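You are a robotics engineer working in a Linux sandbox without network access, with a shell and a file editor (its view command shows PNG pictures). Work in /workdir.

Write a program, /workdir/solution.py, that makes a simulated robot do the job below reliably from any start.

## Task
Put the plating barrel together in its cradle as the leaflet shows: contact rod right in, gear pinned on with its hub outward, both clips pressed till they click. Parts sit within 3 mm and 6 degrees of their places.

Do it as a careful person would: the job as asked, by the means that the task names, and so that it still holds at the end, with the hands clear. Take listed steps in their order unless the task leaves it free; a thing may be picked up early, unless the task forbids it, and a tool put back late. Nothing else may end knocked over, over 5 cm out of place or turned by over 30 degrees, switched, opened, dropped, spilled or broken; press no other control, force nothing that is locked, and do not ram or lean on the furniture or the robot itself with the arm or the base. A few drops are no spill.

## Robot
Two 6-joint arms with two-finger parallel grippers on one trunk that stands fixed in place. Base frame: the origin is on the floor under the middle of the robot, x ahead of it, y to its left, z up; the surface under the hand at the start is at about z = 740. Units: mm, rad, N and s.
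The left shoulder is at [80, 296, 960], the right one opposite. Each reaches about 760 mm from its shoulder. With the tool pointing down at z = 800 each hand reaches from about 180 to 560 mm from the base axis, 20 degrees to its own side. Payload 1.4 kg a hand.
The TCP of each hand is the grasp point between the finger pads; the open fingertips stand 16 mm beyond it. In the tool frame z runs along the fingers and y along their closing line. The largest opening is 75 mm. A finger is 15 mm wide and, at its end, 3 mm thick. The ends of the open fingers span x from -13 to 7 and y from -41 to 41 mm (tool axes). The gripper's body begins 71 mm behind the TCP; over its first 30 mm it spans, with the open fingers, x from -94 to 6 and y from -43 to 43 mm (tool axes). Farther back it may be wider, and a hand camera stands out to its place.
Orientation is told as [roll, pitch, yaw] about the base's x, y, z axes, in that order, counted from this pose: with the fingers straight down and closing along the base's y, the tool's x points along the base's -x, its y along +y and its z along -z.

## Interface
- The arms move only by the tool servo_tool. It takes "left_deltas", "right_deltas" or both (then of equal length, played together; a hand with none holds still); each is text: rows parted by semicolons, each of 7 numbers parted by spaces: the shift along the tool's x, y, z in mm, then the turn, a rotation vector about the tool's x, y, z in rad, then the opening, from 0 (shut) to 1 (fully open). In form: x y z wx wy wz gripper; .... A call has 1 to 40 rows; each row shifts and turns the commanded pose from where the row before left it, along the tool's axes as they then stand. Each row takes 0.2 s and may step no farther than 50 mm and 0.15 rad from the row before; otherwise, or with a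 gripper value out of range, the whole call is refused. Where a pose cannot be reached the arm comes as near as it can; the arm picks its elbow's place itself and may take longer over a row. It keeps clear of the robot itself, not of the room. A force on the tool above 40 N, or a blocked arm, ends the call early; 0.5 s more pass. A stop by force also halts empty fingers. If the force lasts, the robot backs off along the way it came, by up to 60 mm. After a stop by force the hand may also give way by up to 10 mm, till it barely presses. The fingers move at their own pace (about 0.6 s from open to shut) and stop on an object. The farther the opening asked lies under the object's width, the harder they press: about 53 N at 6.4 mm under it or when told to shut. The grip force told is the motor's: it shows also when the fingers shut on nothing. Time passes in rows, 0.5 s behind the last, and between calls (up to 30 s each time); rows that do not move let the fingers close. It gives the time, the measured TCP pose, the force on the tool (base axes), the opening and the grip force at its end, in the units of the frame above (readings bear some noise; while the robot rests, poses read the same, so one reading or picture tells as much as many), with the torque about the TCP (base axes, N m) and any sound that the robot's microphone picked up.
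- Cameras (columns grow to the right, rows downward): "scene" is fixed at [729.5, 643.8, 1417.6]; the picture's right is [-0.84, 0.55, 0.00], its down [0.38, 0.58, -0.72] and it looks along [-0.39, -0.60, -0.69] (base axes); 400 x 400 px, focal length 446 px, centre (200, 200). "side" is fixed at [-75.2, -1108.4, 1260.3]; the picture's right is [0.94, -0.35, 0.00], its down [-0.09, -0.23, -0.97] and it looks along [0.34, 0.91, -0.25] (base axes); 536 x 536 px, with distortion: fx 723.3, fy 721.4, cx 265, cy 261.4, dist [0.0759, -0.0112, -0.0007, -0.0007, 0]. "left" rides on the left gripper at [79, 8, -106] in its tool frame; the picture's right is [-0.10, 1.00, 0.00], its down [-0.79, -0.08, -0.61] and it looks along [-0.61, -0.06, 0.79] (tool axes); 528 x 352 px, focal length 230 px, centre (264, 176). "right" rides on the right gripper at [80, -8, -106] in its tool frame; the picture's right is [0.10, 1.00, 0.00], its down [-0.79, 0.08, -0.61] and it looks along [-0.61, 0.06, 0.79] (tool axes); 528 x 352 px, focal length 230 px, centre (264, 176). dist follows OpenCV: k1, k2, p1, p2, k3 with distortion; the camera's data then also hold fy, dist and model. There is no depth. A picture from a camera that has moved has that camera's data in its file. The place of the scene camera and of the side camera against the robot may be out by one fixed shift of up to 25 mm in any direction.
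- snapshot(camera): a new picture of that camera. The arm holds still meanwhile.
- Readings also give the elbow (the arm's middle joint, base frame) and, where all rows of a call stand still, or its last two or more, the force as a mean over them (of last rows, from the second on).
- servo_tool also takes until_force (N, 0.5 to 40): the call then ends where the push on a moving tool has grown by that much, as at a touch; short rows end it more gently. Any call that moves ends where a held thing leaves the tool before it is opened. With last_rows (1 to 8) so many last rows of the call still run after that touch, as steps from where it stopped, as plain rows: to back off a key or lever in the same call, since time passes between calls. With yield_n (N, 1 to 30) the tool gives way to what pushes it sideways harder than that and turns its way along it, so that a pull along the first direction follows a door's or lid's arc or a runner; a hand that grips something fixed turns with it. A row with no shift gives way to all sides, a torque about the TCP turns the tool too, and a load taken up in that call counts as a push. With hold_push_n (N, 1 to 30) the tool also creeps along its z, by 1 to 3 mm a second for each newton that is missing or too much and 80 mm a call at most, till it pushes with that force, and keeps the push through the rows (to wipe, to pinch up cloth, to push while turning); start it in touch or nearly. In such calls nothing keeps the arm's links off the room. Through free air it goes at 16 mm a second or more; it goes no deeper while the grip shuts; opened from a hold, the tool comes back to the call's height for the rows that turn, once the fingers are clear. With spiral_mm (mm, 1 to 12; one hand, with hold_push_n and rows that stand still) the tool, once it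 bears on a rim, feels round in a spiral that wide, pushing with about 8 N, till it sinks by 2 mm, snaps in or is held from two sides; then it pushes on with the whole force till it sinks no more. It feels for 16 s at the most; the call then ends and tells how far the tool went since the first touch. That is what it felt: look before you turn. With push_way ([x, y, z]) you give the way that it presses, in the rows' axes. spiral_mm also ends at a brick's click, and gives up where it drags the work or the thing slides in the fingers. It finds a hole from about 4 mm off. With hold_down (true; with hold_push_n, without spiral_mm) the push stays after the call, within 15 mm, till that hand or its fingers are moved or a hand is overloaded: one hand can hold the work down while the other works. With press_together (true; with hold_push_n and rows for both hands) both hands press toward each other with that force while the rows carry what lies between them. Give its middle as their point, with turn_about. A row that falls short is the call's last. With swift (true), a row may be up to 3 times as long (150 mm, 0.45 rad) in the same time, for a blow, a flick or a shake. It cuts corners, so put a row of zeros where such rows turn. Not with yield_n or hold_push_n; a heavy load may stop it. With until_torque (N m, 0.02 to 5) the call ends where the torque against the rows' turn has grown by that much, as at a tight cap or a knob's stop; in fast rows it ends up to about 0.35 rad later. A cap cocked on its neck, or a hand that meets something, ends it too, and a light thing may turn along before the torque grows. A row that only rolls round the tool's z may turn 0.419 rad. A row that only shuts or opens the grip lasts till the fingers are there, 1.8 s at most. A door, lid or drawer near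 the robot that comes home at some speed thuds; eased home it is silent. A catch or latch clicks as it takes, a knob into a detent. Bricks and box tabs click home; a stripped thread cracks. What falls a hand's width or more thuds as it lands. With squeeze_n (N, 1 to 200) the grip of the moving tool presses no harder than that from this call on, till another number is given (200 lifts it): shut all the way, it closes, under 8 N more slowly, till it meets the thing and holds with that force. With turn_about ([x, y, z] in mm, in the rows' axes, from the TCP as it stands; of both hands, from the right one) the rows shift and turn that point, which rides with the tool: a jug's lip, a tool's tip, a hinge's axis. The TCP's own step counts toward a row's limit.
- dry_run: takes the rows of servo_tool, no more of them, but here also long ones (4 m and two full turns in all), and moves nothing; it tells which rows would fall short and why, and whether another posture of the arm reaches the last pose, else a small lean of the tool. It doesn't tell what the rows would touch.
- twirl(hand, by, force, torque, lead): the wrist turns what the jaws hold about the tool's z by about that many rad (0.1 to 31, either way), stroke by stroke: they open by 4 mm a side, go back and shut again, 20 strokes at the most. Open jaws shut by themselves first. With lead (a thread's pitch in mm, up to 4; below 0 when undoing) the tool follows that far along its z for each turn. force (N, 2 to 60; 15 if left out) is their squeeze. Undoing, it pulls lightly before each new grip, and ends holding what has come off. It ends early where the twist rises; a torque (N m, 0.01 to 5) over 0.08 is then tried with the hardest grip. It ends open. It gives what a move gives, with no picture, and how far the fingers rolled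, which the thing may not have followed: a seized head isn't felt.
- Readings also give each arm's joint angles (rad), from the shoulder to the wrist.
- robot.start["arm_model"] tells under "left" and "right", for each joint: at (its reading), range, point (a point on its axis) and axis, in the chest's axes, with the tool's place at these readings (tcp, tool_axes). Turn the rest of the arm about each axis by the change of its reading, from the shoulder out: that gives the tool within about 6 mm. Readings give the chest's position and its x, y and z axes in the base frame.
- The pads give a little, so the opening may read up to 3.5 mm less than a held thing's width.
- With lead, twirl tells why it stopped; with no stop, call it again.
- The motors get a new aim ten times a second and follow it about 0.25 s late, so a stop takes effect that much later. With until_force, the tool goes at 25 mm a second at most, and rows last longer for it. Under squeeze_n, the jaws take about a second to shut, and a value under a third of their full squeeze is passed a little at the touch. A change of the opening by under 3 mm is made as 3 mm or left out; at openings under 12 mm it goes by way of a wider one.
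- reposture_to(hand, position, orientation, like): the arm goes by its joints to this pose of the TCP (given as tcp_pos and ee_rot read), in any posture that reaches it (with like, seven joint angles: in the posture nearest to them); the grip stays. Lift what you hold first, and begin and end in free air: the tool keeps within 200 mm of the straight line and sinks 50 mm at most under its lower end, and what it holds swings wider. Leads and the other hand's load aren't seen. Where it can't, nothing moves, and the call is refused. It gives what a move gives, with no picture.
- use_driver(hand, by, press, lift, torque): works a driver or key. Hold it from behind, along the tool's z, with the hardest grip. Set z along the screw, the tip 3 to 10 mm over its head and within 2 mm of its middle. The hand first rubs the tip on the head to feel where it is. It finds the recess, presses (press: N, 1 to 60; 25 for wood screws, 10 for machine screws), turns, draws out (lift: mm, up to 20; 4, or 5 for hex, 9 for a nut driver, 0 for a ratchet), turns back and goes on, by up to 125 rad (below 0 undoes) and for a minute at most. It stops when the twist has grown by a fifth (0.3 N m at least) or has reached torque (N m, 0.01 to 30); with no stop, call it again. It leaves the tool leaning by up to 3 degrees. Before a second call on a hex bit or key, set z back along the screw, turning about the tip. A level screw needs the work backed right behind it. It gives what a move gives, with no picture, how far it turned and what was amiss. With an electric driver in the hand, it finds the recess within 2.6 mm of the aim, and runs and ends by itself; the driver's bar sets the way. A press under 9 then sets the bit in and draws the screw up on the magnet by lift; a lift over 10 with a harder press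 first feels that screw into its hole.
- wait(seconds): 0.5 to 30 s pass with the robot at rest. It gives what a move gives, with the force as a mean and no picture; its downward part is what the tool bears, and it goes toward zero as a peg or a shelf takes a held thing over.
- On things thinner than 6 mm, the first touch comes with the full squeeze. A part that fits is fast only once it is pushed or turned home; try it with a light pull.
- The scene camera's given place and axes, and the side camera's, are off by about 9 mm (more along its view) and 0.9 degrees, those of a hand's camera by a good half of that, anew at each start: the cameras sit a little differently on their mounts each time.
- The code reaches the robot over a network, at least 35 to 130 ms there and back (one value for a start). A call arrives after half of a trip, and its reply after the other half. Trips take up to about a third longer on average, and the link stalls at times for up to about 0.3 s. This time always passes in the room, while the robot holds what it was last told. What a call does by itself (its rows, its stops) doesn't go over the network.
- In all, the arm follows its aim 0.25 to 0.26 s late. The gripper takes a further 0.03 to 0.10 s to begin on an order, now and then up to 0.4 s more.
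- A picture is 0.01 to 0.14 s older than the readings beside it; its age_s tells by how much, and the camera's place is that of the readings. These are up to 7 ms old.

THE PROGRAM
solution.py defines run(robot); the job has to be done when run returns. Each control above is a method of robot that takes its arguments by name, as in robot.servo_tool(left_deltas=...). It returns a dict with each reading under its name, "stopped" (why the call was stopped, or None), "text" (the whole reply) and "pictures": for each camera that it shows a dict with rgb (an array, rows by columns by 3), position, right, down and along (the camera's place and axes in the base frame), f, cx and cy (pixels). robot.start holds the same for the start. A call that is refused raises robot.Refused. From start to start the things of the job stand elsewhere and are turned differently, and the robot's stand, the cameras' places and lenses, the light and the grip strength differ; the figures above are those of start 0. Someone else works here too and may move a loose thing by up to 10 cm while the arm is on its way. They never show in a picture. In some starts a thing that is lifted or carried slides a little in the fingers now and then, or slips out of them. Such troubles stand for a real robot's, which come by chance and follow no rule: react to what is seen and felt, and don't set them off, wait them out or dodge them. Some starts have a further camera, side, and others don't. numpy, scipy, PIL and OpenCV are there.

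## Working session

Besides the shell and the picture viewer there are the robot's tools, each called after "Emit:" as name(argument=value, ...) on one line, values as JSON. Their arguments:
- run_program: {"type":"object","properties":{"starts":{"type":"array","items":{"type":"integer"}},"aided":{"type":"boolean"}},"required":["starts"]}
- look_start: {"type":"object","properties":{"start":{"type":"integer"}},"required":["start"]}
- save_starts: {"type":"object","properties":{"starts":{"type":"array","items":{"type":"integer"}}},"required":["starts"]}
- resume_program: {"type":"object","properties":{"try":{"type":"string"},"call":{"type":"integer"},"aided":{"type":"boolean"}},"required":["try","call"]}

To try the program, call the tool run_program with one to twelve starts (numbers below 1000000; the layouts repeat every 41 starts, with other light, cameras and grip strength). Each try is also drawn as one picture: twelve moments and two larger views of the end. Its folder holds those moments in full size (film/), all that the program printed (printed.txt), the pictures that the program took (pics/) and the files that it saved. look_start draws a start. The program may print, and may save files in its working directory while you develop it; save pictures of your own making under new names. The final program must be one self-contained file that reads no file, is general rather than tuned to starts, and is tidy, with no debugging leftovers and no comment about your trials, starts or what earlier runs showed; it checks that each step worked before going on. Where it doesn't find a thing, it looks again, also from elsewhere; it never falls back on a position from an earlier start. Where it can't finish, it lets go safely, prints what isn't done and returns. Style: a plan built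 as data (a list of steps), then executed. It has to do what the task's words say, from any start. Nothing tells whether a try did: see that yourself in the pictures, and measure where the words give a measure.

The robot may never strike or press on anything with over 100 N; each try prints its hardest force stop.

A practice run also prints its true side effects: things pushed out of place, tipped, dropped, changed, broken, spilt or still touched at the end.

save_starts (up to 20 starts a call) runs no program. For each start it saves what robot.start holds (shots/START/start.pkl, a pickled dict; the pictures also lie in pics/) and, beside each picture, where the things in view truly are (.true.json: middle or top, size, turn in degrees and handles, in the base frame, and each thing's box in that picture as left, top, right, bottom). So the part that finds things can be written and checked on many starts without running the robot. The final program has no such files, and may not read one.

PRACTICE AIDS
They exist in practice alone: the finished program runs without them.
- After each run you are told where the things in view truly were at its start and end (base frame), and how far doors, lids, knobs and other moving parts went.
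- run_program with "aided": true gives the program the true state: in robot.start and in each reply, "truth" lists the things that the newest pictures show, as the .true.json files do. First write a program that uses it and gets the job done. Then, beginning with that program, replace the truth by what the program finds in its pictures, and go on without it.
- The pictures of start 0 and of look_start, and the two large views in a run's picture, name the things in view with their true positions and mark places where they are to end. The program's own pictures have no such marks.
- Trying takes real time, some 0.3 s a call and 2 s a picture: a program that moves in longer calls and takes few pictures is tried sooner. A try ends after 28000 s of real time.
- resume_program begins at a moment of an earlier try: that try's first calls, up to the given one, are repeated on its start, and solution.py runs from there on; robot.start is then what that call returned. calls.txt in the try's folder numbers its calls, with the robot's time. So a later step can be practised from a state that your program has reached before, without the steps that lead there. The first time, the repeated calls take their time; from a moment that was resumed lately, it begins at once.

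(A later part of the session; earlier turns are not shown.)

```bash
cd /workdir; cat src/a_geometry.py src/b_vision.py src/c_arms.py
```

```text
import itertools
from contextlib import suppress
from dataclasses import dataclass
from functools import lru_cache

import cv2
import numpy as np
from scipy.optimize import least_squares
from scipy.spatial import ConvexHull
from scipy.spatial.transform import Rotation

HANDS = ("left", "right")
DEG = np.pi / 180
EX, EY, EZ = np.eye(3)


# ---------------------------------------------------------------- geometry

def unit(v):
    v = np.asarray(v, float)
    return v / (np.linalg.norm(v, axis=-1, keepdims=True) + 1e-12)


def shift(x, y=None, z=None):
    p = np.asarray(x, float) if y is None else np.stack(np.broadcast_arrays(x, y, z), -1)
    M = np.tile(np.eye(4), p.shape[:-1] + (1, 1))
    M[..., :3, 3] = p
    return M


def spin(axis, angle):
    """The turn about axis 0, 1 or 2; like most helpers here it also takes whole arrays."""
    M = np.tile(np.eye(4), np.shape(angle) + (1, 1))
    i, j = (axis + 1) % 3, (axis + 2) % 3
    M[..., i, i] = M[..., j, j] = np.cos(angle)
    M[..., j, i] = np.sin(angle)
    M[..., i, j] = -M[..., j, i]
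    return M


def frame(axes, origin):
    M = shift(origin)
    M[..., :3, :3] = Rotation.from_matrix(axes).as_matrix()
    return M


def sightline(ray):
    """A frame at the end of a ray, with its z along it."""
    across = unit(np.cross(EY, ray))
    return frame(np.c_[across, np.cross(unit(ray), across), unit(ray)], ray)


def twist(x):
    x = np.asarray(x, float)
    M = shift(x[..., :3])
    M[..., :3, :3] = Rotation.from_rotvec(x[..., 3:]).as_matrix()
    return M


def untwist(M):
    return np.concatenate([M[..., :3, 3], Rotation.from_matrix(M[..., :3, :3]).as_rotvec()], -1)


def inv(M):
    out = np.zeros_like(M)
    out[..., :3, :3] = np.swapaxes(M[..., :3, :3], -1, -2)
    out[..., :3, 3:] = -out[..., :3, :3] @ M[..., :3, 3:]
    out[..., 3, 3] = 1
    return out


def put(M, points):
    return np.asarray(points, float) @ np.swapaxes(M[..., :3, :3], -1, -2) + (
        M[..., None, :3, 3] if M.ndim > 2 else M[:3, 3])


def gap(A, B):
    """Distance and angle between two poses."""
    chord = np.linalg.norm(A[..., :3, :3] - B[..., :3, :3], axis=(-1, -2))
    return np.linalg.norm(A[..., :3, 3] - B[..., :3, 3], axis=-1), 2 * np.arcsin(np.minimum(1, chord / np.sqrt(8)))


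def between(A, B, steps):
    return A @ twist(np.outer(np.arange(1, steps + 1) / steps, untwist(inv(A) @ B)))


def combos(*values):
    return [np.ravel(g) for g in np.meshgrid(*values, indexing="ij")]


def circle(centre, axis, radius, n):
    axis = unit(axis)
    u = unit(np.cross(axis, EZ if abs(axis[2]) < 0.9 else EX))
    t = np.arange(n) * 2 * np.pi / n
    return centre + radius * (np.outer(np.cos(t), u) + np.outer(np.sin(t), np.cross(axis, u)))


def corners(x, y, z):
    return np.array(list(itertools.product(x, y, z)), float)


def faces(points):
    planes = ConvexHull(points).equations
    return planes[np.unique(np.round(planes, 3), axis=0, return_index=True)[1]]


def bound(points):
    """The middle and the radius of a ball around the points."""
    middle = (points.min(0) + points.max(0)) / 2
    return np.r_[middle, np.linalg.norm(points - middle, axis=1).max()]


def sure(*deviations):
    return np.diag(1 / np.array(deviations, float) ** 2)


def turned(information, M):
    """What is known of a pose in an outer frame, told in the frame M."""
    R = np.kron(np.eye(2), M[:3, :3])
    R[:3, 3:] = np.cross(M[:3, 3], M[:3, :3].T).T
    return R.T @ information @ R


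def chained(*informations):
    """What is known of a pose that suffers from all of these errors."""
    return np.linalg.inv(sum(np.linalg.inv(each + sure(99, 99, 99, 1, 1, 1)) for each in informations))


def doubt(information, point, way):
    """How far a point may be off across a way, given what is known of the frame that both are told in."""
    spread = np.linalg.inv(turned(information, shift(point)))[:3, :3]
    return np.sqrt(np.trace(spread) - way @ spread @ way)


def about(point, M):
    """The move M, carried out about a point."""
    return shift(point) @ M @ shift(-np.asarray(point, float))


def spread_out(points, n):
    """n of the points, far from each other."""
    chosen, far = [], np.linalg.norm(points - points.mean(0), axis=1)
    for _ in range(n):
        chosen.append(points[far.argmax()])
        near = np.linalg.norm(points - chosen[-1], axis=1)
        far = near if len(chosen) == 1 else np.minimum(far, near)
    return np.array(chosen)


HERE = np.eye(4)
DOWN = spin(1, np.pi)
EXACT = sure(*[0.01] * 3, *[0.0001] * 3)


# ---------------------------------------------------------------- arm kinematics
# A posture: the shoulder's yaw, three pitches (shoulder, elbow, wrist), the wrist's side swing and its roll.

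LOW = np.array([-2.55, -1.536, -1.536, -3.107, -1.536, -2.06])
HIGH = np.array([2.55, 2.059, 1.483, -0.035, 1.536, 2.06])
STRETCHED = -0.8    # with the elbow straighter than this the arm trembles, and reads forces that aren't there
LINKS = shift([(0, 0, 0), (20, 0, 0), (0, 0, 264), (245, 0, 60), (0, 0, -74), (0, 0, 0)])
AXES = (2, 1, 1, 1, 0, 2)
STIFFNESS = np.array([400, 350, 350, 24, 24, 24]) * 1000    # N mm a radian
FLANGE = DOWN @ shift(44, 0, 166.3)


def chain(base, posture):
    """The frames of the six joints and of the tool."""
    frames = [base]
    for k in range(6):
        frames.append(frames[-1] @ LINKS[k] @ spin(AXES[k], posture[..., k]))
    return frames[1:] + [frames[-1] @ FLANGE]


def solve(base, tool):
    """The posture for a tool pose, and by how many radians it stays inside the joints' ranges."""
    wrist = inv(base) @ tool @ inv(FLANGE)
    x, y, z = np.moveaxis(wrist[..., :3, 3], -1, 0)
    yaw = np.arctan2(y, x)
    R = spin(2, -yaw) @ wrist
    pitch = np.arctan2(R[..., 0, 2], R[..., 2, 2])
    swing = -np.arcsin(np.clip(R[..., 1, 2], -1, 1))
    roll = np.arctan2(R[..., 1, 0], R[..., 1, 1])
    out, up = np.hypot(x, y) - 20 + 74 * np.sin(pitch), z + 74 * np.cos(pitch)
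    upper, fore = 264, np.hypot(245, 60)
    cosine = (out ** 2 + up ** 2 - upper ** 2 - fore ** 2) / (2 * upper * fore)
    bend = np.arccos(np.clip(cosine, -1, 1))
    shoulder = np.arctan2(out, up) - np.arctan2(fore * np.sin(bend), upper + fore * np.cos(bend))
    elbow = bend - np.arctan2(245, 60)
    posture = np.stack([yaw, shoulder, elbow, pitch - shoulder - elbow, swing, roll], -1)
    room = np.minimum(posture - LOW, HIGH - posture).min(-1)
    return posture, np.minimum(room, 0.6 * (bend - 0.22))


def read_pose(reply, hand):
    return frame(Rotation.from_euler("xyz", reply[hand + "_ee_rot"]).as_matrix(), reply[hand + "_tcp_pos"]) @ DOWN
# ---------------------------------------------------------------- shapes, and fitting them to pictures

class Shape:
    """A thing as convex solids, with points along the edges that a camera can see."""

    def __init__(self, step):
        self.step = step
        self.points, self.tangents, self.weights = np.zeros((0, 3)), np.zeros((0, 3)), np.zeros(0)
        self.hulls, self.solids, self.rounds, self.bounds = [], [], [], np.zeros((0, 4))

    def add(self, points, tangents, weight):
        self.points = np.vstack([self.points, points])
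        self.tangents = np.vstack([self.tangents, unit(tangents)])
        self.weights = np.r_[self.weights, np.full(len(points), weight)]

    def path(self, points, weight=1.0, shut=False):
        points = np.array(points, float)
        for a, b in zip(points, np.roll(points, -1, 0) if shut else points[1:]):
            length = np.linalg.norm(b - a)
            n = max(1, round((length - 2) / self.step))
            along = 0.5 + ((np.arange(n) + 0.5) / n - 0.5) * max(0, 1 - 2 / length)
            self.add(a + np.outer(along, b - a), np.tile(b - a, (n, 1)), weight)

    def ring(self, centre, axis, radius, weight=1.0):
        points = circle(np.array(centre, float), axis, radius, max(8, round(6.3 * radius / self.step)))
        self.add(points, np.cross(axis, points - centre), weight)

    def solid(self, points):
        points = np.array(points, float)
        self.hulls.append(points)
        self.solids.append(faces(points))
        self.bounds = np.vstack([self.bounds, bound(points)])

    def prism(self, near, far, weight=1.0):
        self.solid(np.vstack([near, far]))
        if weight:
            self.path(near, weight, True)
            self.path(far, weight, True)
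            for edge in zip(near, far):
                self.path(edge, weight)

    def box(self, x, y, z, weight=1.0):
        base = [(x[0], y[0]), (x[1], y[0]), (x[1], y[1]), (x[0], y[1])]
        self.prism([(*p, z[0]) for p in base], [(*p, z[1]) for p in base], weight)

    def soft_box(self, x, y, z, radius, weight=1.0):
        """A box with rounded edges, of which only the outline is trusted."""
        inner = corners(*[(low + radius, high - radius) for low, high in (x, y, z)])
        self.solid((inner[:, None] + radius * unit(corners(*[(-1, 0, 1)] * 3))).reshape(-1, 3))
        self.rounds += [(a, b, (radius, radius), weight * 25 / np.linalg.norm(a - b))
                        for a, b in itertools.combinations(inner, 2) if (a != b).sum() == 1]

    def round(self, a, b, radii, rims=(1, 1), weight=1.0):
        a, b = np.array(a, float), np.array(b, float)
        self.solid(np.vstack([circle(a, b - a, radii[0], 16), circle(b, b - a, radii[1], 16)]))
        for centre, radius, rim in zip((a, b), radii, rims):
            if rim:
                self.ring(centre, b - a, radius, rim)
        if weight:
            self.rounds.append((a, b, radii, weight))

    def edges(self, eye):
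        """The sharp edges, and the outlines of the round solids as seen from there."""
        points, tangents, weights = [self.points], [self.tangents], [self.weights]
        for a, b, (ra, rb), weight in self.rounds:
            axis = unit(b - a)
            toward = eye - a - axis * ((eye - a) @ axis)
            lean = min(0.99, (ra + rb) / 2 / (np.linalg.norm(toward) + 1e-9))
            n = max(2, round(np.linalg.norm(b - a) / self.step))
            for sign in (1, -1):
                out = lean * unit(toward) + sign * np.sqrt(1 - lean ** 2) * np.cross(axis, unit(toward))
                side = b + rb * out - a - ra * out
                points.append(a + ra * out + np.outer((np.arange(n) + 0.5) / n, side))
                tangents.append(np.tile(unit(side), (n, 1)))
                weights.append(np.full(n, weight))
        return np.vstack(points), np.vstack(tangents), np.concatenate(weights)

    def hides(self, eye, points, grow=-0.15):
        hidden = np.zeros(len(points), bool)
        if not (len(points) and self.solids):
            return hidden
        target = bound(points)
        line, middles = target[:3] - eye, self.bounds[:, :3] - eye
        along = np.clip(middles @ line / (line @ line), 0, 1)
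        near = np.linalg.norm(middles - np.outer(along, line), axis=1) < self.bounds[:, 3] + target[3] + 2 * abs(grow)
        for planes in itertools.compress(self.solids, near):
            slope = (points - eye) @ planes[:, :3].T
            at = (grow - planes[:, :3] @ eye - planes[:, 3]) / np.where(np.abs(slope) < 1e-9, 1e-9, slope)
            hidden |= np.where(slope < 0, at, 0).max(1) < np.where(slope >= 0, at, 1).min(1).clip(max=1)
        return hidden


class Lens:
    """What a hand camera would see. A view takes a shape into the camera's frame."""

    def __init__(self, data):
        self.focal = data["f"]
        self.centre = np.array([data["cx"], data["cy"]]) - 0.5
        self.size = np.array(data["rgb"].shape[1::-1])

    def project(self, points):
        return points[..., :2] / np.maximum(points[..., 2:], 1) * self.focal + self.centre

    def rays(self, pixels):
        return np.c_[(pixels - self.centre) / self.focal, np.ones(len(pixels))]

    def open_to(self, points, covers):
        """Which points lie in the picture, clear of the covers: (shape, view, growth) each."""
        pixels = self.project(points)
        seen = (points[:, 2] > 15) & (pixels > 2).all(1) & (pixels < self.size - 3).all(1)
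        for shape, view, grow in covers:
            back = inv(view)
            seen[seen] = ~shape.hides(back[:3, 3], put(back, points[seen]), grow)
        return seen

    def outline(self, shape, view, covers=()):
        """The edge points in sight, with their pixels, their normals in the picture and their weights."""
        points, tangents, weights = shape.edges(inv(view)[:3, 3])
        seen = self.open_to(put(view, points), [(shape, view, -0.15), *covers])
        points, pixels = points[seen], self.project(put(view, points[seen]))
        run = self.project(put(view, points + tangents[seen])) - pixels
        spacing = np.minimum(1, np.linalg.norm(run, axis=1) * shape.step / 3)
        return points, pixels, unit(run[:, ::-1] * [-1, 1]), weights[seen] * spacing

    def slopes(self, view, points, normals):
        """How far edge points move along their normals as the shape shifts and turns in its own frame."""
        at = put(view, points)
        push = (self.focal / at[:, 2:] * np.c_[normals, -(normals * at[:, :2]).sum(1) / at[:, 2]]) @ view[:3, :3]
        return np.c_[push, np.cross(points, push)]


TINTS = {"red": lambda warm, sun: (warm > 0.3) & (warm > 1.6 * sun + 0.45),
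         "yellow": lambda warm, sun: (sun > 0.3) & (sun > 1.3 * warm + 0.15),
         "green": lambda warm, sun: (warm < -0.18) & (sun > -0.07),
         "blue": lambda warm, sun: (warm < -0.1) & (sun < -0.1) & (warm + sun < -0.33),
         "grey": lambda warm, sun: (warm < 0.08) & (sun < 0.02),
         "cream": lambda warm, sun: (np.abs(warm) < 0.075) & (np.abs(sun - 0.02) < 0.09) & (sun > warm - 0.065)}


class Picture(Lens):
    """A picture and the maps made from it, of which only the latest are kept."""

    GAMMA = 2.4

    def __init__(self, data):
        super().__init__(data)
        self.rgb = data["rgb"]

    def smoothed(self, blur):
        return cv2.GaussianBlur(self.rgb.astype(np.float32), (0, 0), blur)

    @property
    @lru_cache(10)
    def linear(self):
        return cv2.GaussianBlur((self.rgb.astype(np.float32) / 255 + 0.05) ** self.GAMMA, (0, 0), 0.6)

    @property
    @lru_cache(2)
    def chroma(self):
        red, green, blue = np.log(self.smoothed(0.7) + 8).transpose(2, 0, 1)
        return np.dstack([red - green, green - blue])

    @lru_cache(8)
    def tinted(self, tint, cast):
        """Where the picture has this tint; cast is the chroma that this camera gives the drum's cream."""
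        return TINTS[tint](*(self.chroma - cast).transpose(2, 0, 1))

    def at(self, image, pixels):
        column, row = np.moveaxis(np.clip(np.round(pixels).astype(int), 0, self.size - 1), -1, 0)
        return image[row, column]

    @lru_cache(4)
    def edge_maps(self, spread):
        """For eight directions: how much of such an edge lies near each pixel."""
        smooth = self.smoothed(0.85)
        gain = 0.25 / np.sqrt(20 + smooth.mean(2, keepdims=True))
        gx, gy = cv2.Sobel(smooth, -1, 1, 0) * gain, cv2.Sobel(smooth, -1, 0, 1) * gain
        xx, xy, yy = (gx * gx).sum(2), (gx * gy).sum(2), (gy * gy).sum(2)
        disc = cv2.getStructuringElement(cv2.MORPH_ELLIPSE, (2 * int(spread) + 1,) * 2)
        maps = []
        for angle in np.arange(8) * np.pi / 8:
            c, s = float(np.cos(angle)), float(np.sin(angle))
            power = c * c * xx + 2 * c * s * xy + s * s * yy
            edge = (power / (xx + yy + 1e-6)) ** 6 * power / (power + 3)
            maps.append((255 * cv2.GaussianBlur(cv2.dilate(edge, disc), (0, 0), 0.6 * spread)).round().astype(np.uint8))
        return np.array(maps)

    def agreement(self, pixels, normals, weights, spread):
        """How well each of many placings of an outline lies on the picture's edges."""
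        direction = np.round(np.arctan2(normals[:, 1], normals[:, 0]) * 8 / np.pi).astype(int) % 8
        at = np.round(pixels).astype(int)
        inside = ((at >= 0) & (at < self.size)).all(-1)
        found = self.edge_maps(spread)[direction, at[..., 1] * inside, at[..., 0] * inside]
        return np.where(inside, found, 25).astype(np.float32) @ weights / (255 * weights.sum())

    def crossings(self, pixels, normals, reach):
        """The steps in colour along each normal: where they lie and how clear they are."""
        along = np.arange(-reach - 1, reach + 1.01, 0.5)
        lines = pixels[:, None] + along[:, None] * normals[:, None]
        beside = (normals[:, ::-1] * [1, -1])[:, None]
        light = sum(cv2.remap(self.linear, (lines + k * beside).astype(np.float32), None, cv2.INTER_LINEAR,
                              borderMode=cv2.BORDER_REPLICATE) for k in (-1, 0, 1)) / 3
        step = np.linalg.norm(light[:, 2:] - light[:, :-2], axis=2)
        a, b, c = step[:, :-2], step[:, 1:-1], step[:, 2:]
        peak = (b > a) & (b >= c)
        shown = 255 * light ** (1 / self.GAMMA)
        height = peak * 0.6 * np.linalg.norm(shown[:, 4:] - shown[:, :-4], axis=2) / np.sqrt(8 + shown[:, 2:-2].mean(2))
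        clear = height ** 2 / (height ** 2 + 1) * np.minimum(1, height / (0.5 * height.max(1, keepdims=True) + 1e-9))
        return along[2:-2] + 0.25 * peak * (a - c) / np.minimum(a - 2 * b + c, -1e-9), clear

    def search(self, shape, view, moves, covers=(), spread=1.5, keep=3):
        """The views that suit best among those made by these moves in the camera's frame."""
        points, _, normals, weights = self.outline(shape, view, covers)
        if len(points) < 6:
            return []
        few = slice(None, None, 1 + len(points) // 160)
        points = put(view, points[few]).astype(np.float32)
        marks = np.concatenate([self.agreement(self.project(put(some, points)), normals[few], weights[few], spread)
                                for some in np.array_split(moves, 1 + len(moves) // 2000)])
        middles = self.project(put(moves, points.mean(0)[None])[:, 0])
        found = []
        for _ in range(keep):
            best = marks.argmax()
            found.append(moves[best] @ view)
            marks[np.abs(middles - middles[best]).max(1) < 2 * spread] = -1
        return found


class Fit:
    """A shape's view, fitted to the edges in a picture (or in a list of pictures that share it)."""

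    SWELL = 0.3    # by so many pixels blur may swell a shape, which then seems nearer than it is

    def __init__(self, shape, pictures, covers, guess, expected, prior, blurs):
        self.pose, self.information, self.quality, self.amount = guess, np.zeros((6, 6)), 0.0, 0.0
        pictures = pictures if isinstance(pictures, list) else [pictures]
        for blur in blurs:
            points, pixels, normals, weights = pictures[0].outline(shape, self.pose, covers)
            if len(points) < 6:
                self.quality = 0.0
                return
            found = [picture.crossings(pixels, normals, max(2.5, np.ceil(2 * blur))) for picture in pictures]
            places, clear = map(np.concatenate, zip(*found))
            slopes = np.tile(pictures[0].slopes(self.pose, points, normals), (len(pictures), 1))
            weights = np.tile(weights, len(pictures))
            off, move, rows = untwist(inv(expected) @ self.pose), np.zeros(6), np.arange(len(weights))
            ray = np.r_[unit(points.mean(0) - inv(self.pose)[:3, 3]), 0, 0, 0]
            haze = np.outer(ray, ray) * self.SWELL ** 2 * weights.sum() / (weights @ (slopes @ ray) ** 2 + 1e-9)
            for _ in range(3):
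                match = clear / (1 + ((places - (slopes @ move)[:, None]) / blur) ** 2) ** 2
                best = match.argmax(1)
                trust = weights * match[rows, best] / (0.25 + blur ** 2 / 2)
                pulls = slopes.T * trust
                pulls = np.linalg.solve(np.eye(6) + pulls @ slopes @ haze, pulls)
                self.information = pulls @ slopes
                move = np.linalg.solve(self.information + prior, pulls @ places[rows, best] - prior @ off)
            self.pose = self.pose @ twist(move)
            self.amount = weights.sum()
            self.quality = weights @ match[rows, best] / self.amount
# ---------------------------------------------------------------- the arms' bodies and their errors

def finger_points():
    """Points on one finger (y counts outward from its pad), each with the room it is given."""
    rows = []
    for z, back, thick, room in ((18, -8, 2.4, 0), (12, -13, 3.3, 0), (5, -19, 4.4, 0.5), (-3, -27, 5.5, 1),
                                 (-12, -35, 6.7, 1.5), (-22, -43, 11, 2.5), (-32, -53, 15.5, 3.5),
                                 (-44, -66, 21, 5), (-56, -84, 25, 6)):
        xs = np.linspace(6, back, 2 + int((6 - back) / (10 + 2 * room)))
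        rows += [(x + 1.4, y, z - 1.8, room) for x in xs for y in (room, thick)]
    return np.array(rows)


FINGER = finger_points()
PALM = np.array([(x, y, -84, 19) for x in (-80, -56, -32, -8) for y in (-29, 0, 29)]
                + [(x, y, z, 6.6) for x in (-91, 3) for y in (-40, 0, 40) for z in (-71, -98)]
                + [(-44, 0, z, 36) for z in (-115, -140, -170, -195)] + [(-82, 0, -108, 17)]
                + [(87, y, -117, 20) for y in (-7, 7)] + [(x, 0, -119, 15.5) for x in (8, 32, 56)], float)
LIMBS = {1: [(0, 0, z, 55) for z in (110, 160, 210, 264)],
         2: [(x, 0, 60, 48) for x in (0, 50, 100, 150, 200, 245)],
         3: [(0, 0, -30, 48), (62, 0, -74, 46)]}


def hand_balls(width):
    return np.vstack([PALM] + [FINGER * [1, s, 1, 1] + [0, s * width / 2, 0, 0] for s in (1, -1)])


def gravity_loads(base, posture):
    """About how far the arm's own weight bends each joint, or takes up its play, from -1 to 1."""
    frames = chain(base, posture)
    torques = np.zeros(np.shape(posture))
    for link, middle, weight in ((1, (0, 0, 150), 12), (2, (130, 0, 50), 10), (3, (20, 0, -60), 7), (5, (0, 0, -60), 8)):
        at = frames[link][..., :3, :3] @ np.array(middle, float) + frames[link][..., :3, 3]
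        for k in range(1, link + 1):
            moment = np.cross(at - frames[k][..., :3, 3], [0, 0, -weight])
            torques[..., k] += (moment * frames[k][..., :3, AXES[k]]).sum(-1) / 1000
    return np.tanh(torques / [1, 20, 12, 0.3, 0.2, 1])


class Arm:
    """One arm: what it reads, what it was told, and where that truly puts its tool."""

    DOUBT = np.array([5, 3, 3, 0.005, 0.012, 0.003] + [0.04] * 6 + [1e-5, 0.02, 0.02, 0.005, 0.006, 1e-5])

    def __init__(self, hand, start):
        self.hand = hand
        self.side = 1 if hand == "left" else -1
        axis = np.add(start["chest position"], start["arm_model"][hand]["point"][0])
        self.base = shift(axis[0], axis[1], start["chest position"][2])
        self.errors = np.zeros(18)
        self.mount = nominal_mount(self.side)
        self.cast = (0.03, 0.15)
        self.opening = 75.0
        self.thing = self.held = self.gripped = None
        self.way_out = None
        self.read(start)
        self.forget_command()
        self.park = np.array([0.45 * self.side, -0.35, -0.1, -0.95, 0, 0])

    def read(self, reply):
        self.posture = solve(self.base, read_pose(reply, self.hand))[0]
        self.width = reply[self.hand + "_gripper_width"]
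        self.force = np.array(reply.get(self.hand + "_mean force", reply[self.hand + "_force"]))

    def forget_command(self):
        """told is the pose last commanded, aimed the posture meant by it, and trim the allowance for the joints' lag."""
        self.told, self.aimed, self.trim = chain(self.base, self.posture)[-1], self.posture, np.zeros(6)

    @property
    def emptied(self):
        """Whether the part that the hand should hold is gone."""
        return bool(self.thing) and self.width < min(5, self.gripped / 2)

    @property
    def load(self):
        """Balls that fill what the hand holds, in the tool's frame."""
        if self.thing:
            return np.c_[put(self.held, self.thing.kind.balls[:, :3]), self.thing.kind.balls[:, 3]]

    def frames(self, posture, errors=None):
        """The true frames; the errors are those of the stand, of the joints' zeros and of the joints' give."""
        e = self.errors if errors is None else errors
        return chain(self.base @ twist(e[:6]), posture + e[6:12] + e[12:] * gravity_loads(self.base, posture))

    def tool(self):
        return self.frames(self.posture)[-1]

    def reach(self, tool):
        """The readings at which the tool truly has this pose, and their room to the joints' ends."""
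        e = self.errors
        true, room = solve(self.base @ twist(e[:6]), tool)
        posture = true - e[6:12]
        posture = posture - e[12:] * gravity_loads(self.base, posture)
        return posture, np.minimum(room, np.minimum(posture - LOW, HIGH - posture).min(-1))

    def pressing(self, tool, point, force):
        """The posture to command, so that the soft joints bring just this force to bear at a point of the tool."""
        posture = self.reach(tool)[0]
        torques = [np.cross(put(tool, point) - joint[:3, 3], force) @ joint[:3, axis]
                   for joint, axis in zip(self.frames(posture), AXES)]
        return posture + torques / STIFFNESS

    def balls(self, posture, width, load=None):
        """Balls that fill the arm, the hand and its load: middles and radii."""
        frames = self.frames(posture)
        groups = [(frames[k], np.array(rows, float)) for k, rows in LIMBS.items()]
        groups.append((frames[-1], np.vstack([hand_balls(width)] + ([] if load is None else [load]))))
        return (np.concatenate([put(M, rows[:, :3]) for M, rows in groups], -2),
                np.concatenate([rows[:, 3] for _, rows in groups]))


def clearance(middles, radii, obstacles, enough=60.0):
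    """The least distance of each set of balls from obstacles: (shape, pose, growth) each."""
    points, radii = middles.reshape(-1, 3), np.broadcast_to(radii, middles.shape[:-1]).ravel()
    least = np.full(len(points), enough)
    for shape, pose, grow in obstacles:
        ball = bound(np.vstack(shape.hulls))
        near = np.flatnonzero(np.linalg.norm(points - put(pose, ball[:3]), axis=1) - radii < ball[3] + enough)
        for some in np.array_split(near, 1 + len(near) // 10000):
            local = put(inv(pose), points[some]).T
            distance = np.min([(planes[:, :3] @ local + planes[:, 3:]).max(0) for planes in shape.solids], 0)
            least[some] = np.minimum(least[some], distance - radii[some] - grow)
    return least.reshape(middles.shape[:-1]).min(-1)


def clearance_at(poses, balls, obstacles, enough=60.0):
    """The same for one set of balls in each of many poses."""
    return np.concatenate([clearance(put(some, balls[:, :3]), balls[:, 3], obstacles, enough)
                           for some in np.array_split(poses, 1 + len(poses) // 400)])


def apart(middles, radii, centres, sizes):
    """The least distance between two sets of balls."""
    return np.min([(np.linalg.norm(middles - centres[..., k:k + 1, :], axis=-1) - radii).min(-1) - size
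                   for k, size in enumerate(sizes)], 0)


def lowest(poses, balls):
    """The height of the lowest point of a set of balls in each of many poses."""
    return np.concatenate([(some[:, 2, :3] @ balls[:, :3].T - balls[:, 3]).min(1) + some[:, 2, 3]
                           for some in np.array_split(poses, 1 + len(poses) // 2000)])
```

```bash
cd /workdir; cat src/d_shapes.py src/d_things.py
```

```text
# ---------------------------------------------------------------- the shapes of the hand and of the parts

def gripper_shape(side, width):
    """The fingers' edges as the hand's own camera sees them, and the solids that block its sight."""
    shape = Shape(2.5)

    def on(finger, points):
        points = np.array(points, float) * [1, finger, 1] + [0, finger * width / 2, 0]
        return put(twist([1.4, 0, -1.8, 0.0073, -0.0037, 0]), points) * [1, side, 1]

    for finger in (-1, 1):
        shape.path(on(finger, [(5.1, 2.4, 15.8), (6, 6.7, -12), (6.2, 20.1, -44.5)]))
        shape.path(on(finger, [(0, 0.4, 18), (-7.9, 0.6, 18.4), (-19.3, 0.4, 4.9), (-50.2, 2.4, -29.7)]))
        waist = list(corners((6, -34.5), (0.3, 6.7), (-12,)))
        shape.solid(on(finger, waist + list(corners((6, -8), (0, 2.4), (18,)))))
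        shape.solid(on(finger, waist + [(6, 25, -53), (-60, 2, -40)] + list(corners((6, -80), (3, 24), (-61,)))))
    shape.solid(on(1, corners((6.4, -45), (-36, 25), (-61.5, -74))))
    shape.solid(corners((0.7, -87), (-45, 45), (-70, -100)))
    shape.solid(corners((-8, -80), (-36, 36), (-100, -260)))
    for finger, line in ((-1, [(3.7, 26.2, -53.3), (6.1, 24, -60.2)]), (-1, [(3, 24.3, -60.8), (-40, 24.3, -60.7)]),
                         (1, [(4.5, 23.3, -52), (4.1, 23.5, -67)]), (1, [(-3.3, 24.6, -68.1), (-38.7, 24.6, -68.2)]),
                         (1, [(6.3, -30, -63.1), (6.5, -11, -63.3)]), (1, [(2.4, -36.1, -63.7), (1.8, -35.7, -70.4)])):
        shape.path(on(finger, line))
    shape.path(on(1, [(-1.7, -20.3 - width / 2, -69.1), (-1.5, 0.7 - width / 2, -69.4)]))
    return shape


def nominal_mount(side):
    right, along = np.array([-0.0973 * side, 0.9953, 0]), np.array([-0.609, -0.0595 * side, 0.791])
    return frame(np.c_[right, np.cross(along, right), along], (79.5, 7.7 * side, -106.4))


def drum_shape():
    """Origin on the axis, in the middle of the body; the bush points along y."""
    shape = Shape(4.0)
    section = [(-23.1, -40), (23.1, -40), (46.2, 0), (25, 36.7), (25, 52), (-25, 52), (-25, 36.7), (-46.2, 0)]
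    for s in (-1, 1):
        flank = [(21, -40), (23.1, -40), (46.2, 0), (25, 36.7), (21, 36.7)]
        shape.solid([(s * x, y, z) for x, z in flank for y in (-73, 73)])
        shape.solid([(x, s * y, z) for x, z in section if z < 50 for y in (65, 73)])
        shape.box((s * 21, s * 25), (-73, 73), (30, 52), 0)
        shape.box((-25, 25), (s * 65, s * 73), (30, 52), 0)
    shape.box((-23, 23), (-73, 73), (-40, -37), 0)
    ends = [np.array([(x, y, z) for x, z in section]) for y in (-73, 73)]
    for end in ends:
        shape.path(end, shut=True)
    for k, edge in enumerate(zip(*ends)):
        shape.path(edge, 0.3 if k in (3, 6) else 1)
    shape.path([(-21, -65, 52), (21, -65, 52), (21, 65, 52), (-21, 65, 52)], shut=True)
    shape.step = 2.5
    shape.round((0, 73, 0), (0, 95, 0), (11, 11))
    shape.ring((0, 95, 0), EY, 3.5)
    shape.round((0, -73, 0), (0, -85, 0), (11, 11), (0, 0.5), 0.5)
    shape.box((-6, 6), (-119, -85), (-6, 6))
    shape.ring((0, -111.5, 6), EZ, 2.5)
    shape.box((-48, 48), (-84, 84), (-68, -42), 0)
    for y in (-1, 1):
        shape.box((-30, 30), (y * 74, y * 84), (-45, -26), 0)
        for x in (-1, 1):
            shape.box((x * 24, x * 46), (y * 40, y * 64), (-45, -16), 0)
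    return shape


def baffle_shape():
    """Origin in the middle of the hole."""
    shape = Shape(3.0)
    shape.box((-20.2, 20.2), (-1.7, 1.7), (-40.4, 40.4))
    for y in (-1.7, 1.7):
        shape.ring((0, y, 0), EY, 6.45)
    return shape


def rod_shape():
    """Origin where the shaft leaves the head; the head points along y."""
    shape = Shape(3.0)
    shape.round((0, 0, 0), (0, -131, 0), (3, 3), (0.5, 0), 0.7)
    shape.round((0, -131, 0), (0, -137, 0), (3, 1.2), (0, 1))
    shape.soft_box((-9, 9), (0, 30), (-9, 9), 2.2, 2)
    return shape


def gear_shape():
    """Origin in the middle of the flat face; the hub points along z."""
    shape = Shape(2.0)
    shape.round((0, 0, 0), (0, 0, 7.9), (28, 28), (0, 0), 0)
    shape.round((0, 0, 8), (0, 0, 18), (13, 13), (0.5, 1))
    for z in (0, 18):
        shape.path([(-6.4, -6.4, z), (6.4, -6.4, z), (6.4, 6.4, z), (-6.4, 6.4, z)], 2, True)
    for z, weight in ((8, 0.5), (0, 0.25)):
        tooth = [(25, -1.9, z), (29, -0.87, z), (29, 0.87, z), (25, 1.9, z)]
        shape.path(put(spin(2, np.arange(28) * np.pi / 14), tooth).reshape(-1, 3), weight, True)
    return shape


def pin_shape():
    """Origin where the shank leaves the head; the head points along z."""
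    shape = Shape(1.5)
    shape.round((0, 0, 0), (0, 0, 19), (6.4, 6.4))
    shape.round((0, 0, 0), (0, 0, -19.3), (1.6, 1.6), (0, 0), 0.9)
    shape.round((0, 0, -19.3), (0, 0, -22.3), (1.6, 0.6), (0, 0.5), 0.9)
    return shape


RIBS = (-54.5, -35.5, 35.5, 54.5)


def door_shape():
    """Origin in the middle of the plate's underside."""
    shape = Shape(4.0)
    shape.box((-24.8, 24.8), (-72.6, 72.6), (0.3, 4.2))
    shape.box((-5.7, 5.7), (-15.9, 15.9), (4.2, 19.5), 0.5)
    shape.box((-20, 20), (-64, 64), (-6, 0.3), 0.3)
    for y in RIBS:
        shape.box((-21.9, 21.9), (y - 1.4, y + 1.4), (4.2, 6.2), 0.8)
    return shape


def clip_shape():
    """Origin in the middle of the bridge's underside."""
    shape = Shape(2.0)
    shape.box((-28.6, 28.6), (-6.9, 6.9), (0, 3.8))
    shape.box((-7.9, 7.9), (-6.8, 6.8), (3.8, 17.4))
    leg = [(28.7, 0), (28.7, -13.4), (27.1, -13.4), (25.3, -9.9), (25.3, 0)]
    for s in (-1, 1):
        shape.prism(*([(s * x, y, z) for x, z in leg] for y in (-6.9, 6.9)))
    return shape


def blocks(*boxes):
    shape = Shape(4.0)
    for box in boxes:
        shape.box(*box, 0)
    return shape


def leaflet_shape():
    """Origin on the table, in the middle of the lower edge; the board leans back along x."""
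    shape = Shape(8.0)
    face = [(0, -210, 2), (0, 210, 2), (185, 210, 265), (185, -210, 265)]
    shape.path(face, shut=True)
    shape.solid(face + list(corners((0, 200), (-210, 210), (0,))) + [(200, y, 265) for y in (-210, 210)])
    return shape


# ---------------------------------------------------------------- the parts and the plan

TABLE = 740.0
LIFT = 42.0
DRUM, LEAFLET = drum_shape(), leaflet_shape()
JIG = blocks(((84, 116), (-216, -184), (-68, -41)), ((-74, 74), (-13, 13), (-68, -60)))  # pin stand, cradle's lugs
PAD_SPOTS = ((-2, 4), (-1, 8), (2, 11), (-3, 11), (3, 13.5), (-3, 13.5), (4.5, 14.3), (6, 15.5))


@dataclass(eq=False)
class Pinch:
    """A way to take a part between the pads, told in the part's frame."""

    point: tuple
    closing: np.ndarray
    way: np.ndarray        # where the fingers point when the hand is upright
    width: float
    leans: tuple = (12,)   # the best leans of the hand toward its camera's side, in degrees
    cost: float = 0.0
    short: float = 0.0     # how far before the seat the fingers have to let go; infinite if it won't do for seating


class Kind:
    """A kind of part.

    paint: for each tint, the solids that show it; it is sought by the first. turns: the turns that leave it as it is.
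    rests: how it can lie on the table, the usual way first. holder: what it stands in when it rests that way.
    falls: how else a plate may come to lie when it is dropped, level or leaning on something.
    twins: moves after which it looks much the same, but isn't.
    tip: the point that enters first. heel: (point, opening) where fingertips can push it home.
    plain: whether the camera of the hand that holds it shows well enough how it stands to the drum.
    """

    def __init__(self, name, shape, paint, turns, rests, pinches, tip, heel, holder=None, falls=(), twins=(), plain=True):
        self.name, self.shape, self.tints, self.turns, self.rests, self.falls = name, shape, list(paint), turns, rests, falls
        self.tip, self.heel, self.holder, self.twins, self.plain = np.array(tip, float), heel, holder, twins, plain
        draw = np.random.default_rng(0).dirichlet
        inside = [draw([0.6 / len(hull) ** 0.5] * len(hull), 300) @ hull for hull in shape.hulls]
        self.size = np.ptp(np.vstack(shape.hulls), axis=0).max()
        self.middle = (np.vstack(shape.hulls).min(0) + np.vstack(shape.hulls).max(0)) / 2
        marks = [spread_out(np.vstack([0.85 * inside[k] + 0.15 * shape.hulls[k].mean(0) for k in solids]), 30 // len(paint))
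                 for solids in paint.values()]
        self.marks, self.anchor = np.vstack(marks), marks[0].mean(0)
        self.balls = np.c_[spread_out(np.vstack(shape.hulls + inside), 40), np.full(40, 2.0)]
        rows = []
        for pinch, sign, lean, (x, z) in itertools.product(pinches, (1, -1), range(-84, 85, 6), PAD_SPOTS):
            upright = frame(np.c_[np.cross(sign * pinch.closing, pinch.way), sign * pinch.closing, pinch.way], pinch.point)
            leaning = min(1.5, *(abs(lean - best) / 25 + 0.3 * rank for rank, best in enumerate(pinch.leans)))
            rows.append((upright @ spin(1, -lean * DEG) @ shift(-x, 0, -z), pinch.width, pinch.short,
                         pinch.cost + leaning + z / 10 + abs(x - lean / 12) / 30 + max(0, z - 13.5) / 2))
        grips, widths, shorts, costs = map(np.array, zip(*rows))
        near, free = [(shape, HERE, 0)] + [(holder, HERE, 2)] * bool(holder), np.zeros(len(grips), bool)
        openings = widths + np.where(np.isinf(shorts), 5.5, 1.5)
        for opening in set(openings):
            balls, some = hand_balls(opening), openings == opening
            balls = np.vstack([balls] + [balls[balls[:, 2] > 0] - [0, 0, back, 0] for back in (2, 4)])
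            free[some] = clearance_at(grips[some], balls, near, 1.0) > 0.1
        self.grips, self.widths, self.shorts, self.costs = grips[free], widths[free], shorts[free], costs[free]


def turns_about(axis, n):
    return spin(axis, np.arange(n) * 2 * np.pi / n)


BAFFLE = Kind(
    "baffle", baffle_shape(), {"blue": [0]}, turns_about(2, 2),
    rests=[shift(0, 0, 45.5), shift(0, 0, 2) @ spin(0, 90 * DEG)],
    pinches=[Pinch((0, 0, 33), EY, -EZ, 3.5), Pinch((0, 0, 33), EY, -EZ, 3.5, (36,), cost=0.6, short=16),
             Pinch((0, 0, 35), EX, -EZ, 41, cost=0.9, short=24)] + [
        Pinch((0, 1.7 * s, z), EX, -s * EY, 41, cost=0.3, short=np.inf) for s in (1, -1) for z in (-8, 8)] + [
        Pinch((14 * s, 0, z), EY, -s * EX, 3.5, cost=0.3, short=np.inf) for s in (1, -1) for z in (-20, 20)],
    falls=[shift(0, 0, 24) @ spin(0, 90 * DEG), shift(0, 0, 20.2) @ spin(1, 90 * DEG)],
    tip=(0, 0, -40.4), heel=((0, 0, 40.4), 0), plain=False,
    holder=blocks(((-27, 27), (3, 16), (-45.5, -17)), ((-27, 27), (-16, -3), (-45.5, -17))))
ROD = Kind(
    "contact rod", rod_shape(), {"yellow": [0], "grey": [2]}, turns_about(1, 4),
    rests=[shift(0, 0, 15), shift(0, 0, 9) @ spin(0, 3 * DEG)],
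    pinches=[Pinch((0, 16, 1.5), EX, -EZ, 18, (30,))] + [
        Pinch((0, -20, 0), roll[:3, 0], -roll[:3, 2], 6, (24,), cost=0.8, short=42)
        for roll in spin(1, np.array([-36, -26, -14, 14, 26, 36]) * DEG)],
    tip=(0, -137, 0), heel=((0, 30, 0), 0), plain=False,
    holder=blocks(((-13, 13), (-113, 27), (-15, -9)), ((-13, 13), (-96, -86), (-9, -3))))
GEAR = Kind(
    "gear", gear_shape(), {"yellow": [0, 1]}, turns_about(2, 4),
    rests=[HERE, shift(0, 0, 18) @ spin(0, np.pi)],
    pinches=[Pinch((0, 0, 14), turn[:3, 0], -EZ, 26, (40, -33)) for turn in turns_about(2, 24)[:12]] + [
        Pinch((0, 0, 4), turn[:3, 0], EZ, 58, cost=0.3, short=np.inf) for turn in turns_about(2, 8)[:4]],
    tip=(0, 0, 0), heel=((0, 0, 18), 16), twins=turns_about(2, 28)[1:7])
PIN = Kind(
    "pin", pin_shape(), {"green": [0]}, turns_about(2, 24),
    rests=[shift(0, 0, 6.4) @ spin(1, 90 * DEG)],
    pinches=[Pinch((0, 0, 11), EY, EX, 13, (33,)), Pinch((0, 0, -1.6), EZ, EX, 41.3, cost=0.5, short=np.inf)] + [
        Pinch((0, 0, z), spin(0, sign * skew * DEG)[:3, 1], EX, width, cost=cost, short=np.inf) for sign in (1, -1)
        for z, skew, width, cost in ((10, 20, 19, 0.6), (10, 40, 23, 0.9), (-1, 68, 42, 1.2), (-13, 14, 5, 1), (-16.5, 34, 7, 1.2))],
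    tip=(0, 0, -22.3), heel=((0, 0, 19), 0), twins=[about((0, 0, 9.5), spin(0, np.pi))])
DOOR = Kind(
    "door", door_shape(), {"cream": [0], "red": [3, 4, 5, 6]}, turns_about(2, 2),
    rests=[shift(0, 0, 6), shift(0, 0, 16.5) @ spin(1, 140 * DEG)],
    pinches=[Pinch((0, 0, 13), EX, -EZ, 12), Pinch((0, 0, 13), EY, -EZ, 32, cost=0.4)] + [
        Pinch((0, y, 2), EX, -EZ, 50, cost=0.8, short=np.inf) for y in (-48, 48)] + [
        Pinch((0, y, 2), EX, EZ, 50, cost=0.3, short=np.inf) for y in (-25, 25)] + [
        Pinch((15 * s, y, -1), EZ, -s * EX, 10.3, cost=0.3, short=np.inf) for s in (1, -1) for y in (-26, 26)],
    falls=[shift(0, 0, 6), shift(0, 0, 19.5) @ spin(1, np.pi)],
    tip=(0, 0, -6), heel=((0, 0, 20), 0), plain=False)
CLIP = Kind(
    "clip", clip_shape(), {"red": [0, 1, 2, 3]}, turns_about(2, 2),
    rests=[shift(0, 0, 13.4), shift(0, 0, 7) @ spin(0, 90 * DEG), shift(0, 0, 17.5) @ spin(0, np.pi)],
    pinches=[Pinch((0, 0, 11), EX, -EZ, 16), Pinch((0, 0, 16.5), EY, -EZ, 14, cost=0.6),
             Pinch((0, 0, -4), EX, EZ, 57.4, cost=0.3, short=np.inf)] + [
        Pinch((0, 0, -3), EX, way, 57.4, cost=0.3, short=np.inf) for way in (EY, -EY)],
    tip=(0, 0, -13.4), heel=((0, 0, 17.5), 0))
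KINDS = (GEAR, BAFFLE, DOOR, ROD, PIN, CLIP)


@dataclass(eq=False)
class Step:
    """One part to be put in. Seat and way are told in the drum's frame, depths back from the seat."""

    name: str
    kind: Kind
    seat: np.ndarray
    way: np.ndarray
    entry: float           # the depth at which the tip meets the mouth
    plays: tuple           # how far apart the tries lie, along x and across it, in feeling for the mouth and behind it
    force: float           # the push that it gets at the seat
    view: tuple            # from where its depth is seen best, to either side
    throat: float = 5.0    # how far behind the mouth it is surely guided
    slotted: bool = False  # it runs in a narrow slot, and could also go down beside it
    ajar: tuple = ()       # moves from the seat to where it may come to rest beside it
    clicks: bool = False   # it is home when it is heard to click


PLAN = [
    Step("baffle into its slot", BAFFLE, shift(0, 0, 3.5), -EZ, 88.9, ((1.5, 0), (1.4, 2.4)), 4, (0, 0.6, 0.8),
         throat=18, slotted=True),
    Step("contact rod right in", ROD, shift(0, 96, 0), -EY, 136, ((2.8, 2.8),) * 2, 9, (0.6, 0.1, 0.8)),
    Step("gear onto the shaft, hub outward", GEAR, shift(0, -85, 0) @ spin(0, 90 * DEG), EY, 34, ((1.4, 1.4),) * 2, 7,
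         (0.5, 0.35, 0.8)),
    Step("pin through the shaft", PIN, shift(0, -111.5, 6), -EZ, 22.3, ((2.4, 2.4),) * 2, 4, (0.65, 0.45, 0.6)),
    Step("door onto the collar", DOOR, shift(0, 0, 52), -EZ, 6, ((1.5, 1.5),) * 2, 5, (0.75, 0.2, 0.6),
         ajar=[turn @ twist(move) @ turn for turn in DOOR.turns for move in (
             (0, 4, 3, 0.044, 0, 0), (0, 7, 3, 0.044, 0, 0), (3.5, 0, 3, 0, -0.13, 0), (3.5, 4, 6, 0, 0, 0), (3.5, -4, 6, 0, 0, 0))]),
    Step("clip at the gear's end", CLIP, shift(0, -45, 57), -EZ, 12.4, ((1.6, 0), (0, 1.4)), 23, (0.6, 0.5, 0.6), clicks=True),
    Step("clip at the rod's end", CLIP, shift(0, 45, 57), -EZ, 12.4, ((1.6, 0), (0, 1.4)), 23, (0.6, 0.5, 0.6), clicks=True),
]


@dataclass(eq=False)
class Thing:
    """One part in the room, as it was last seen."""

    kind: Kind
    pose: np.ndarray = None
    trust: float = 0.0
    state: str = "loose"   # or "held", or "placed"
    sight: object = None
    moved: bool = False
    upset: bool = False    # it may no longer rest in the usual way
    detours: int = 0
    rakings: int = 0
    shunned: np.ndarray = 0.0    # counts against the grips that have been tried on it
    lift: float = LIFT     # the height from which it is approached, and to which it is lifted

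    @property
    def middle(self):
        return put(self.pose, self.kind.middle)

    @property
    def height(self):
        return put(self.pose, np.vstack(self.kind.shape.hulls))[:, 2].max() - TABLE

    @property
    def overturned(self):
        return self.pose[2, :3] @ self.kind.rests[0][2, :3] < 0.9
```

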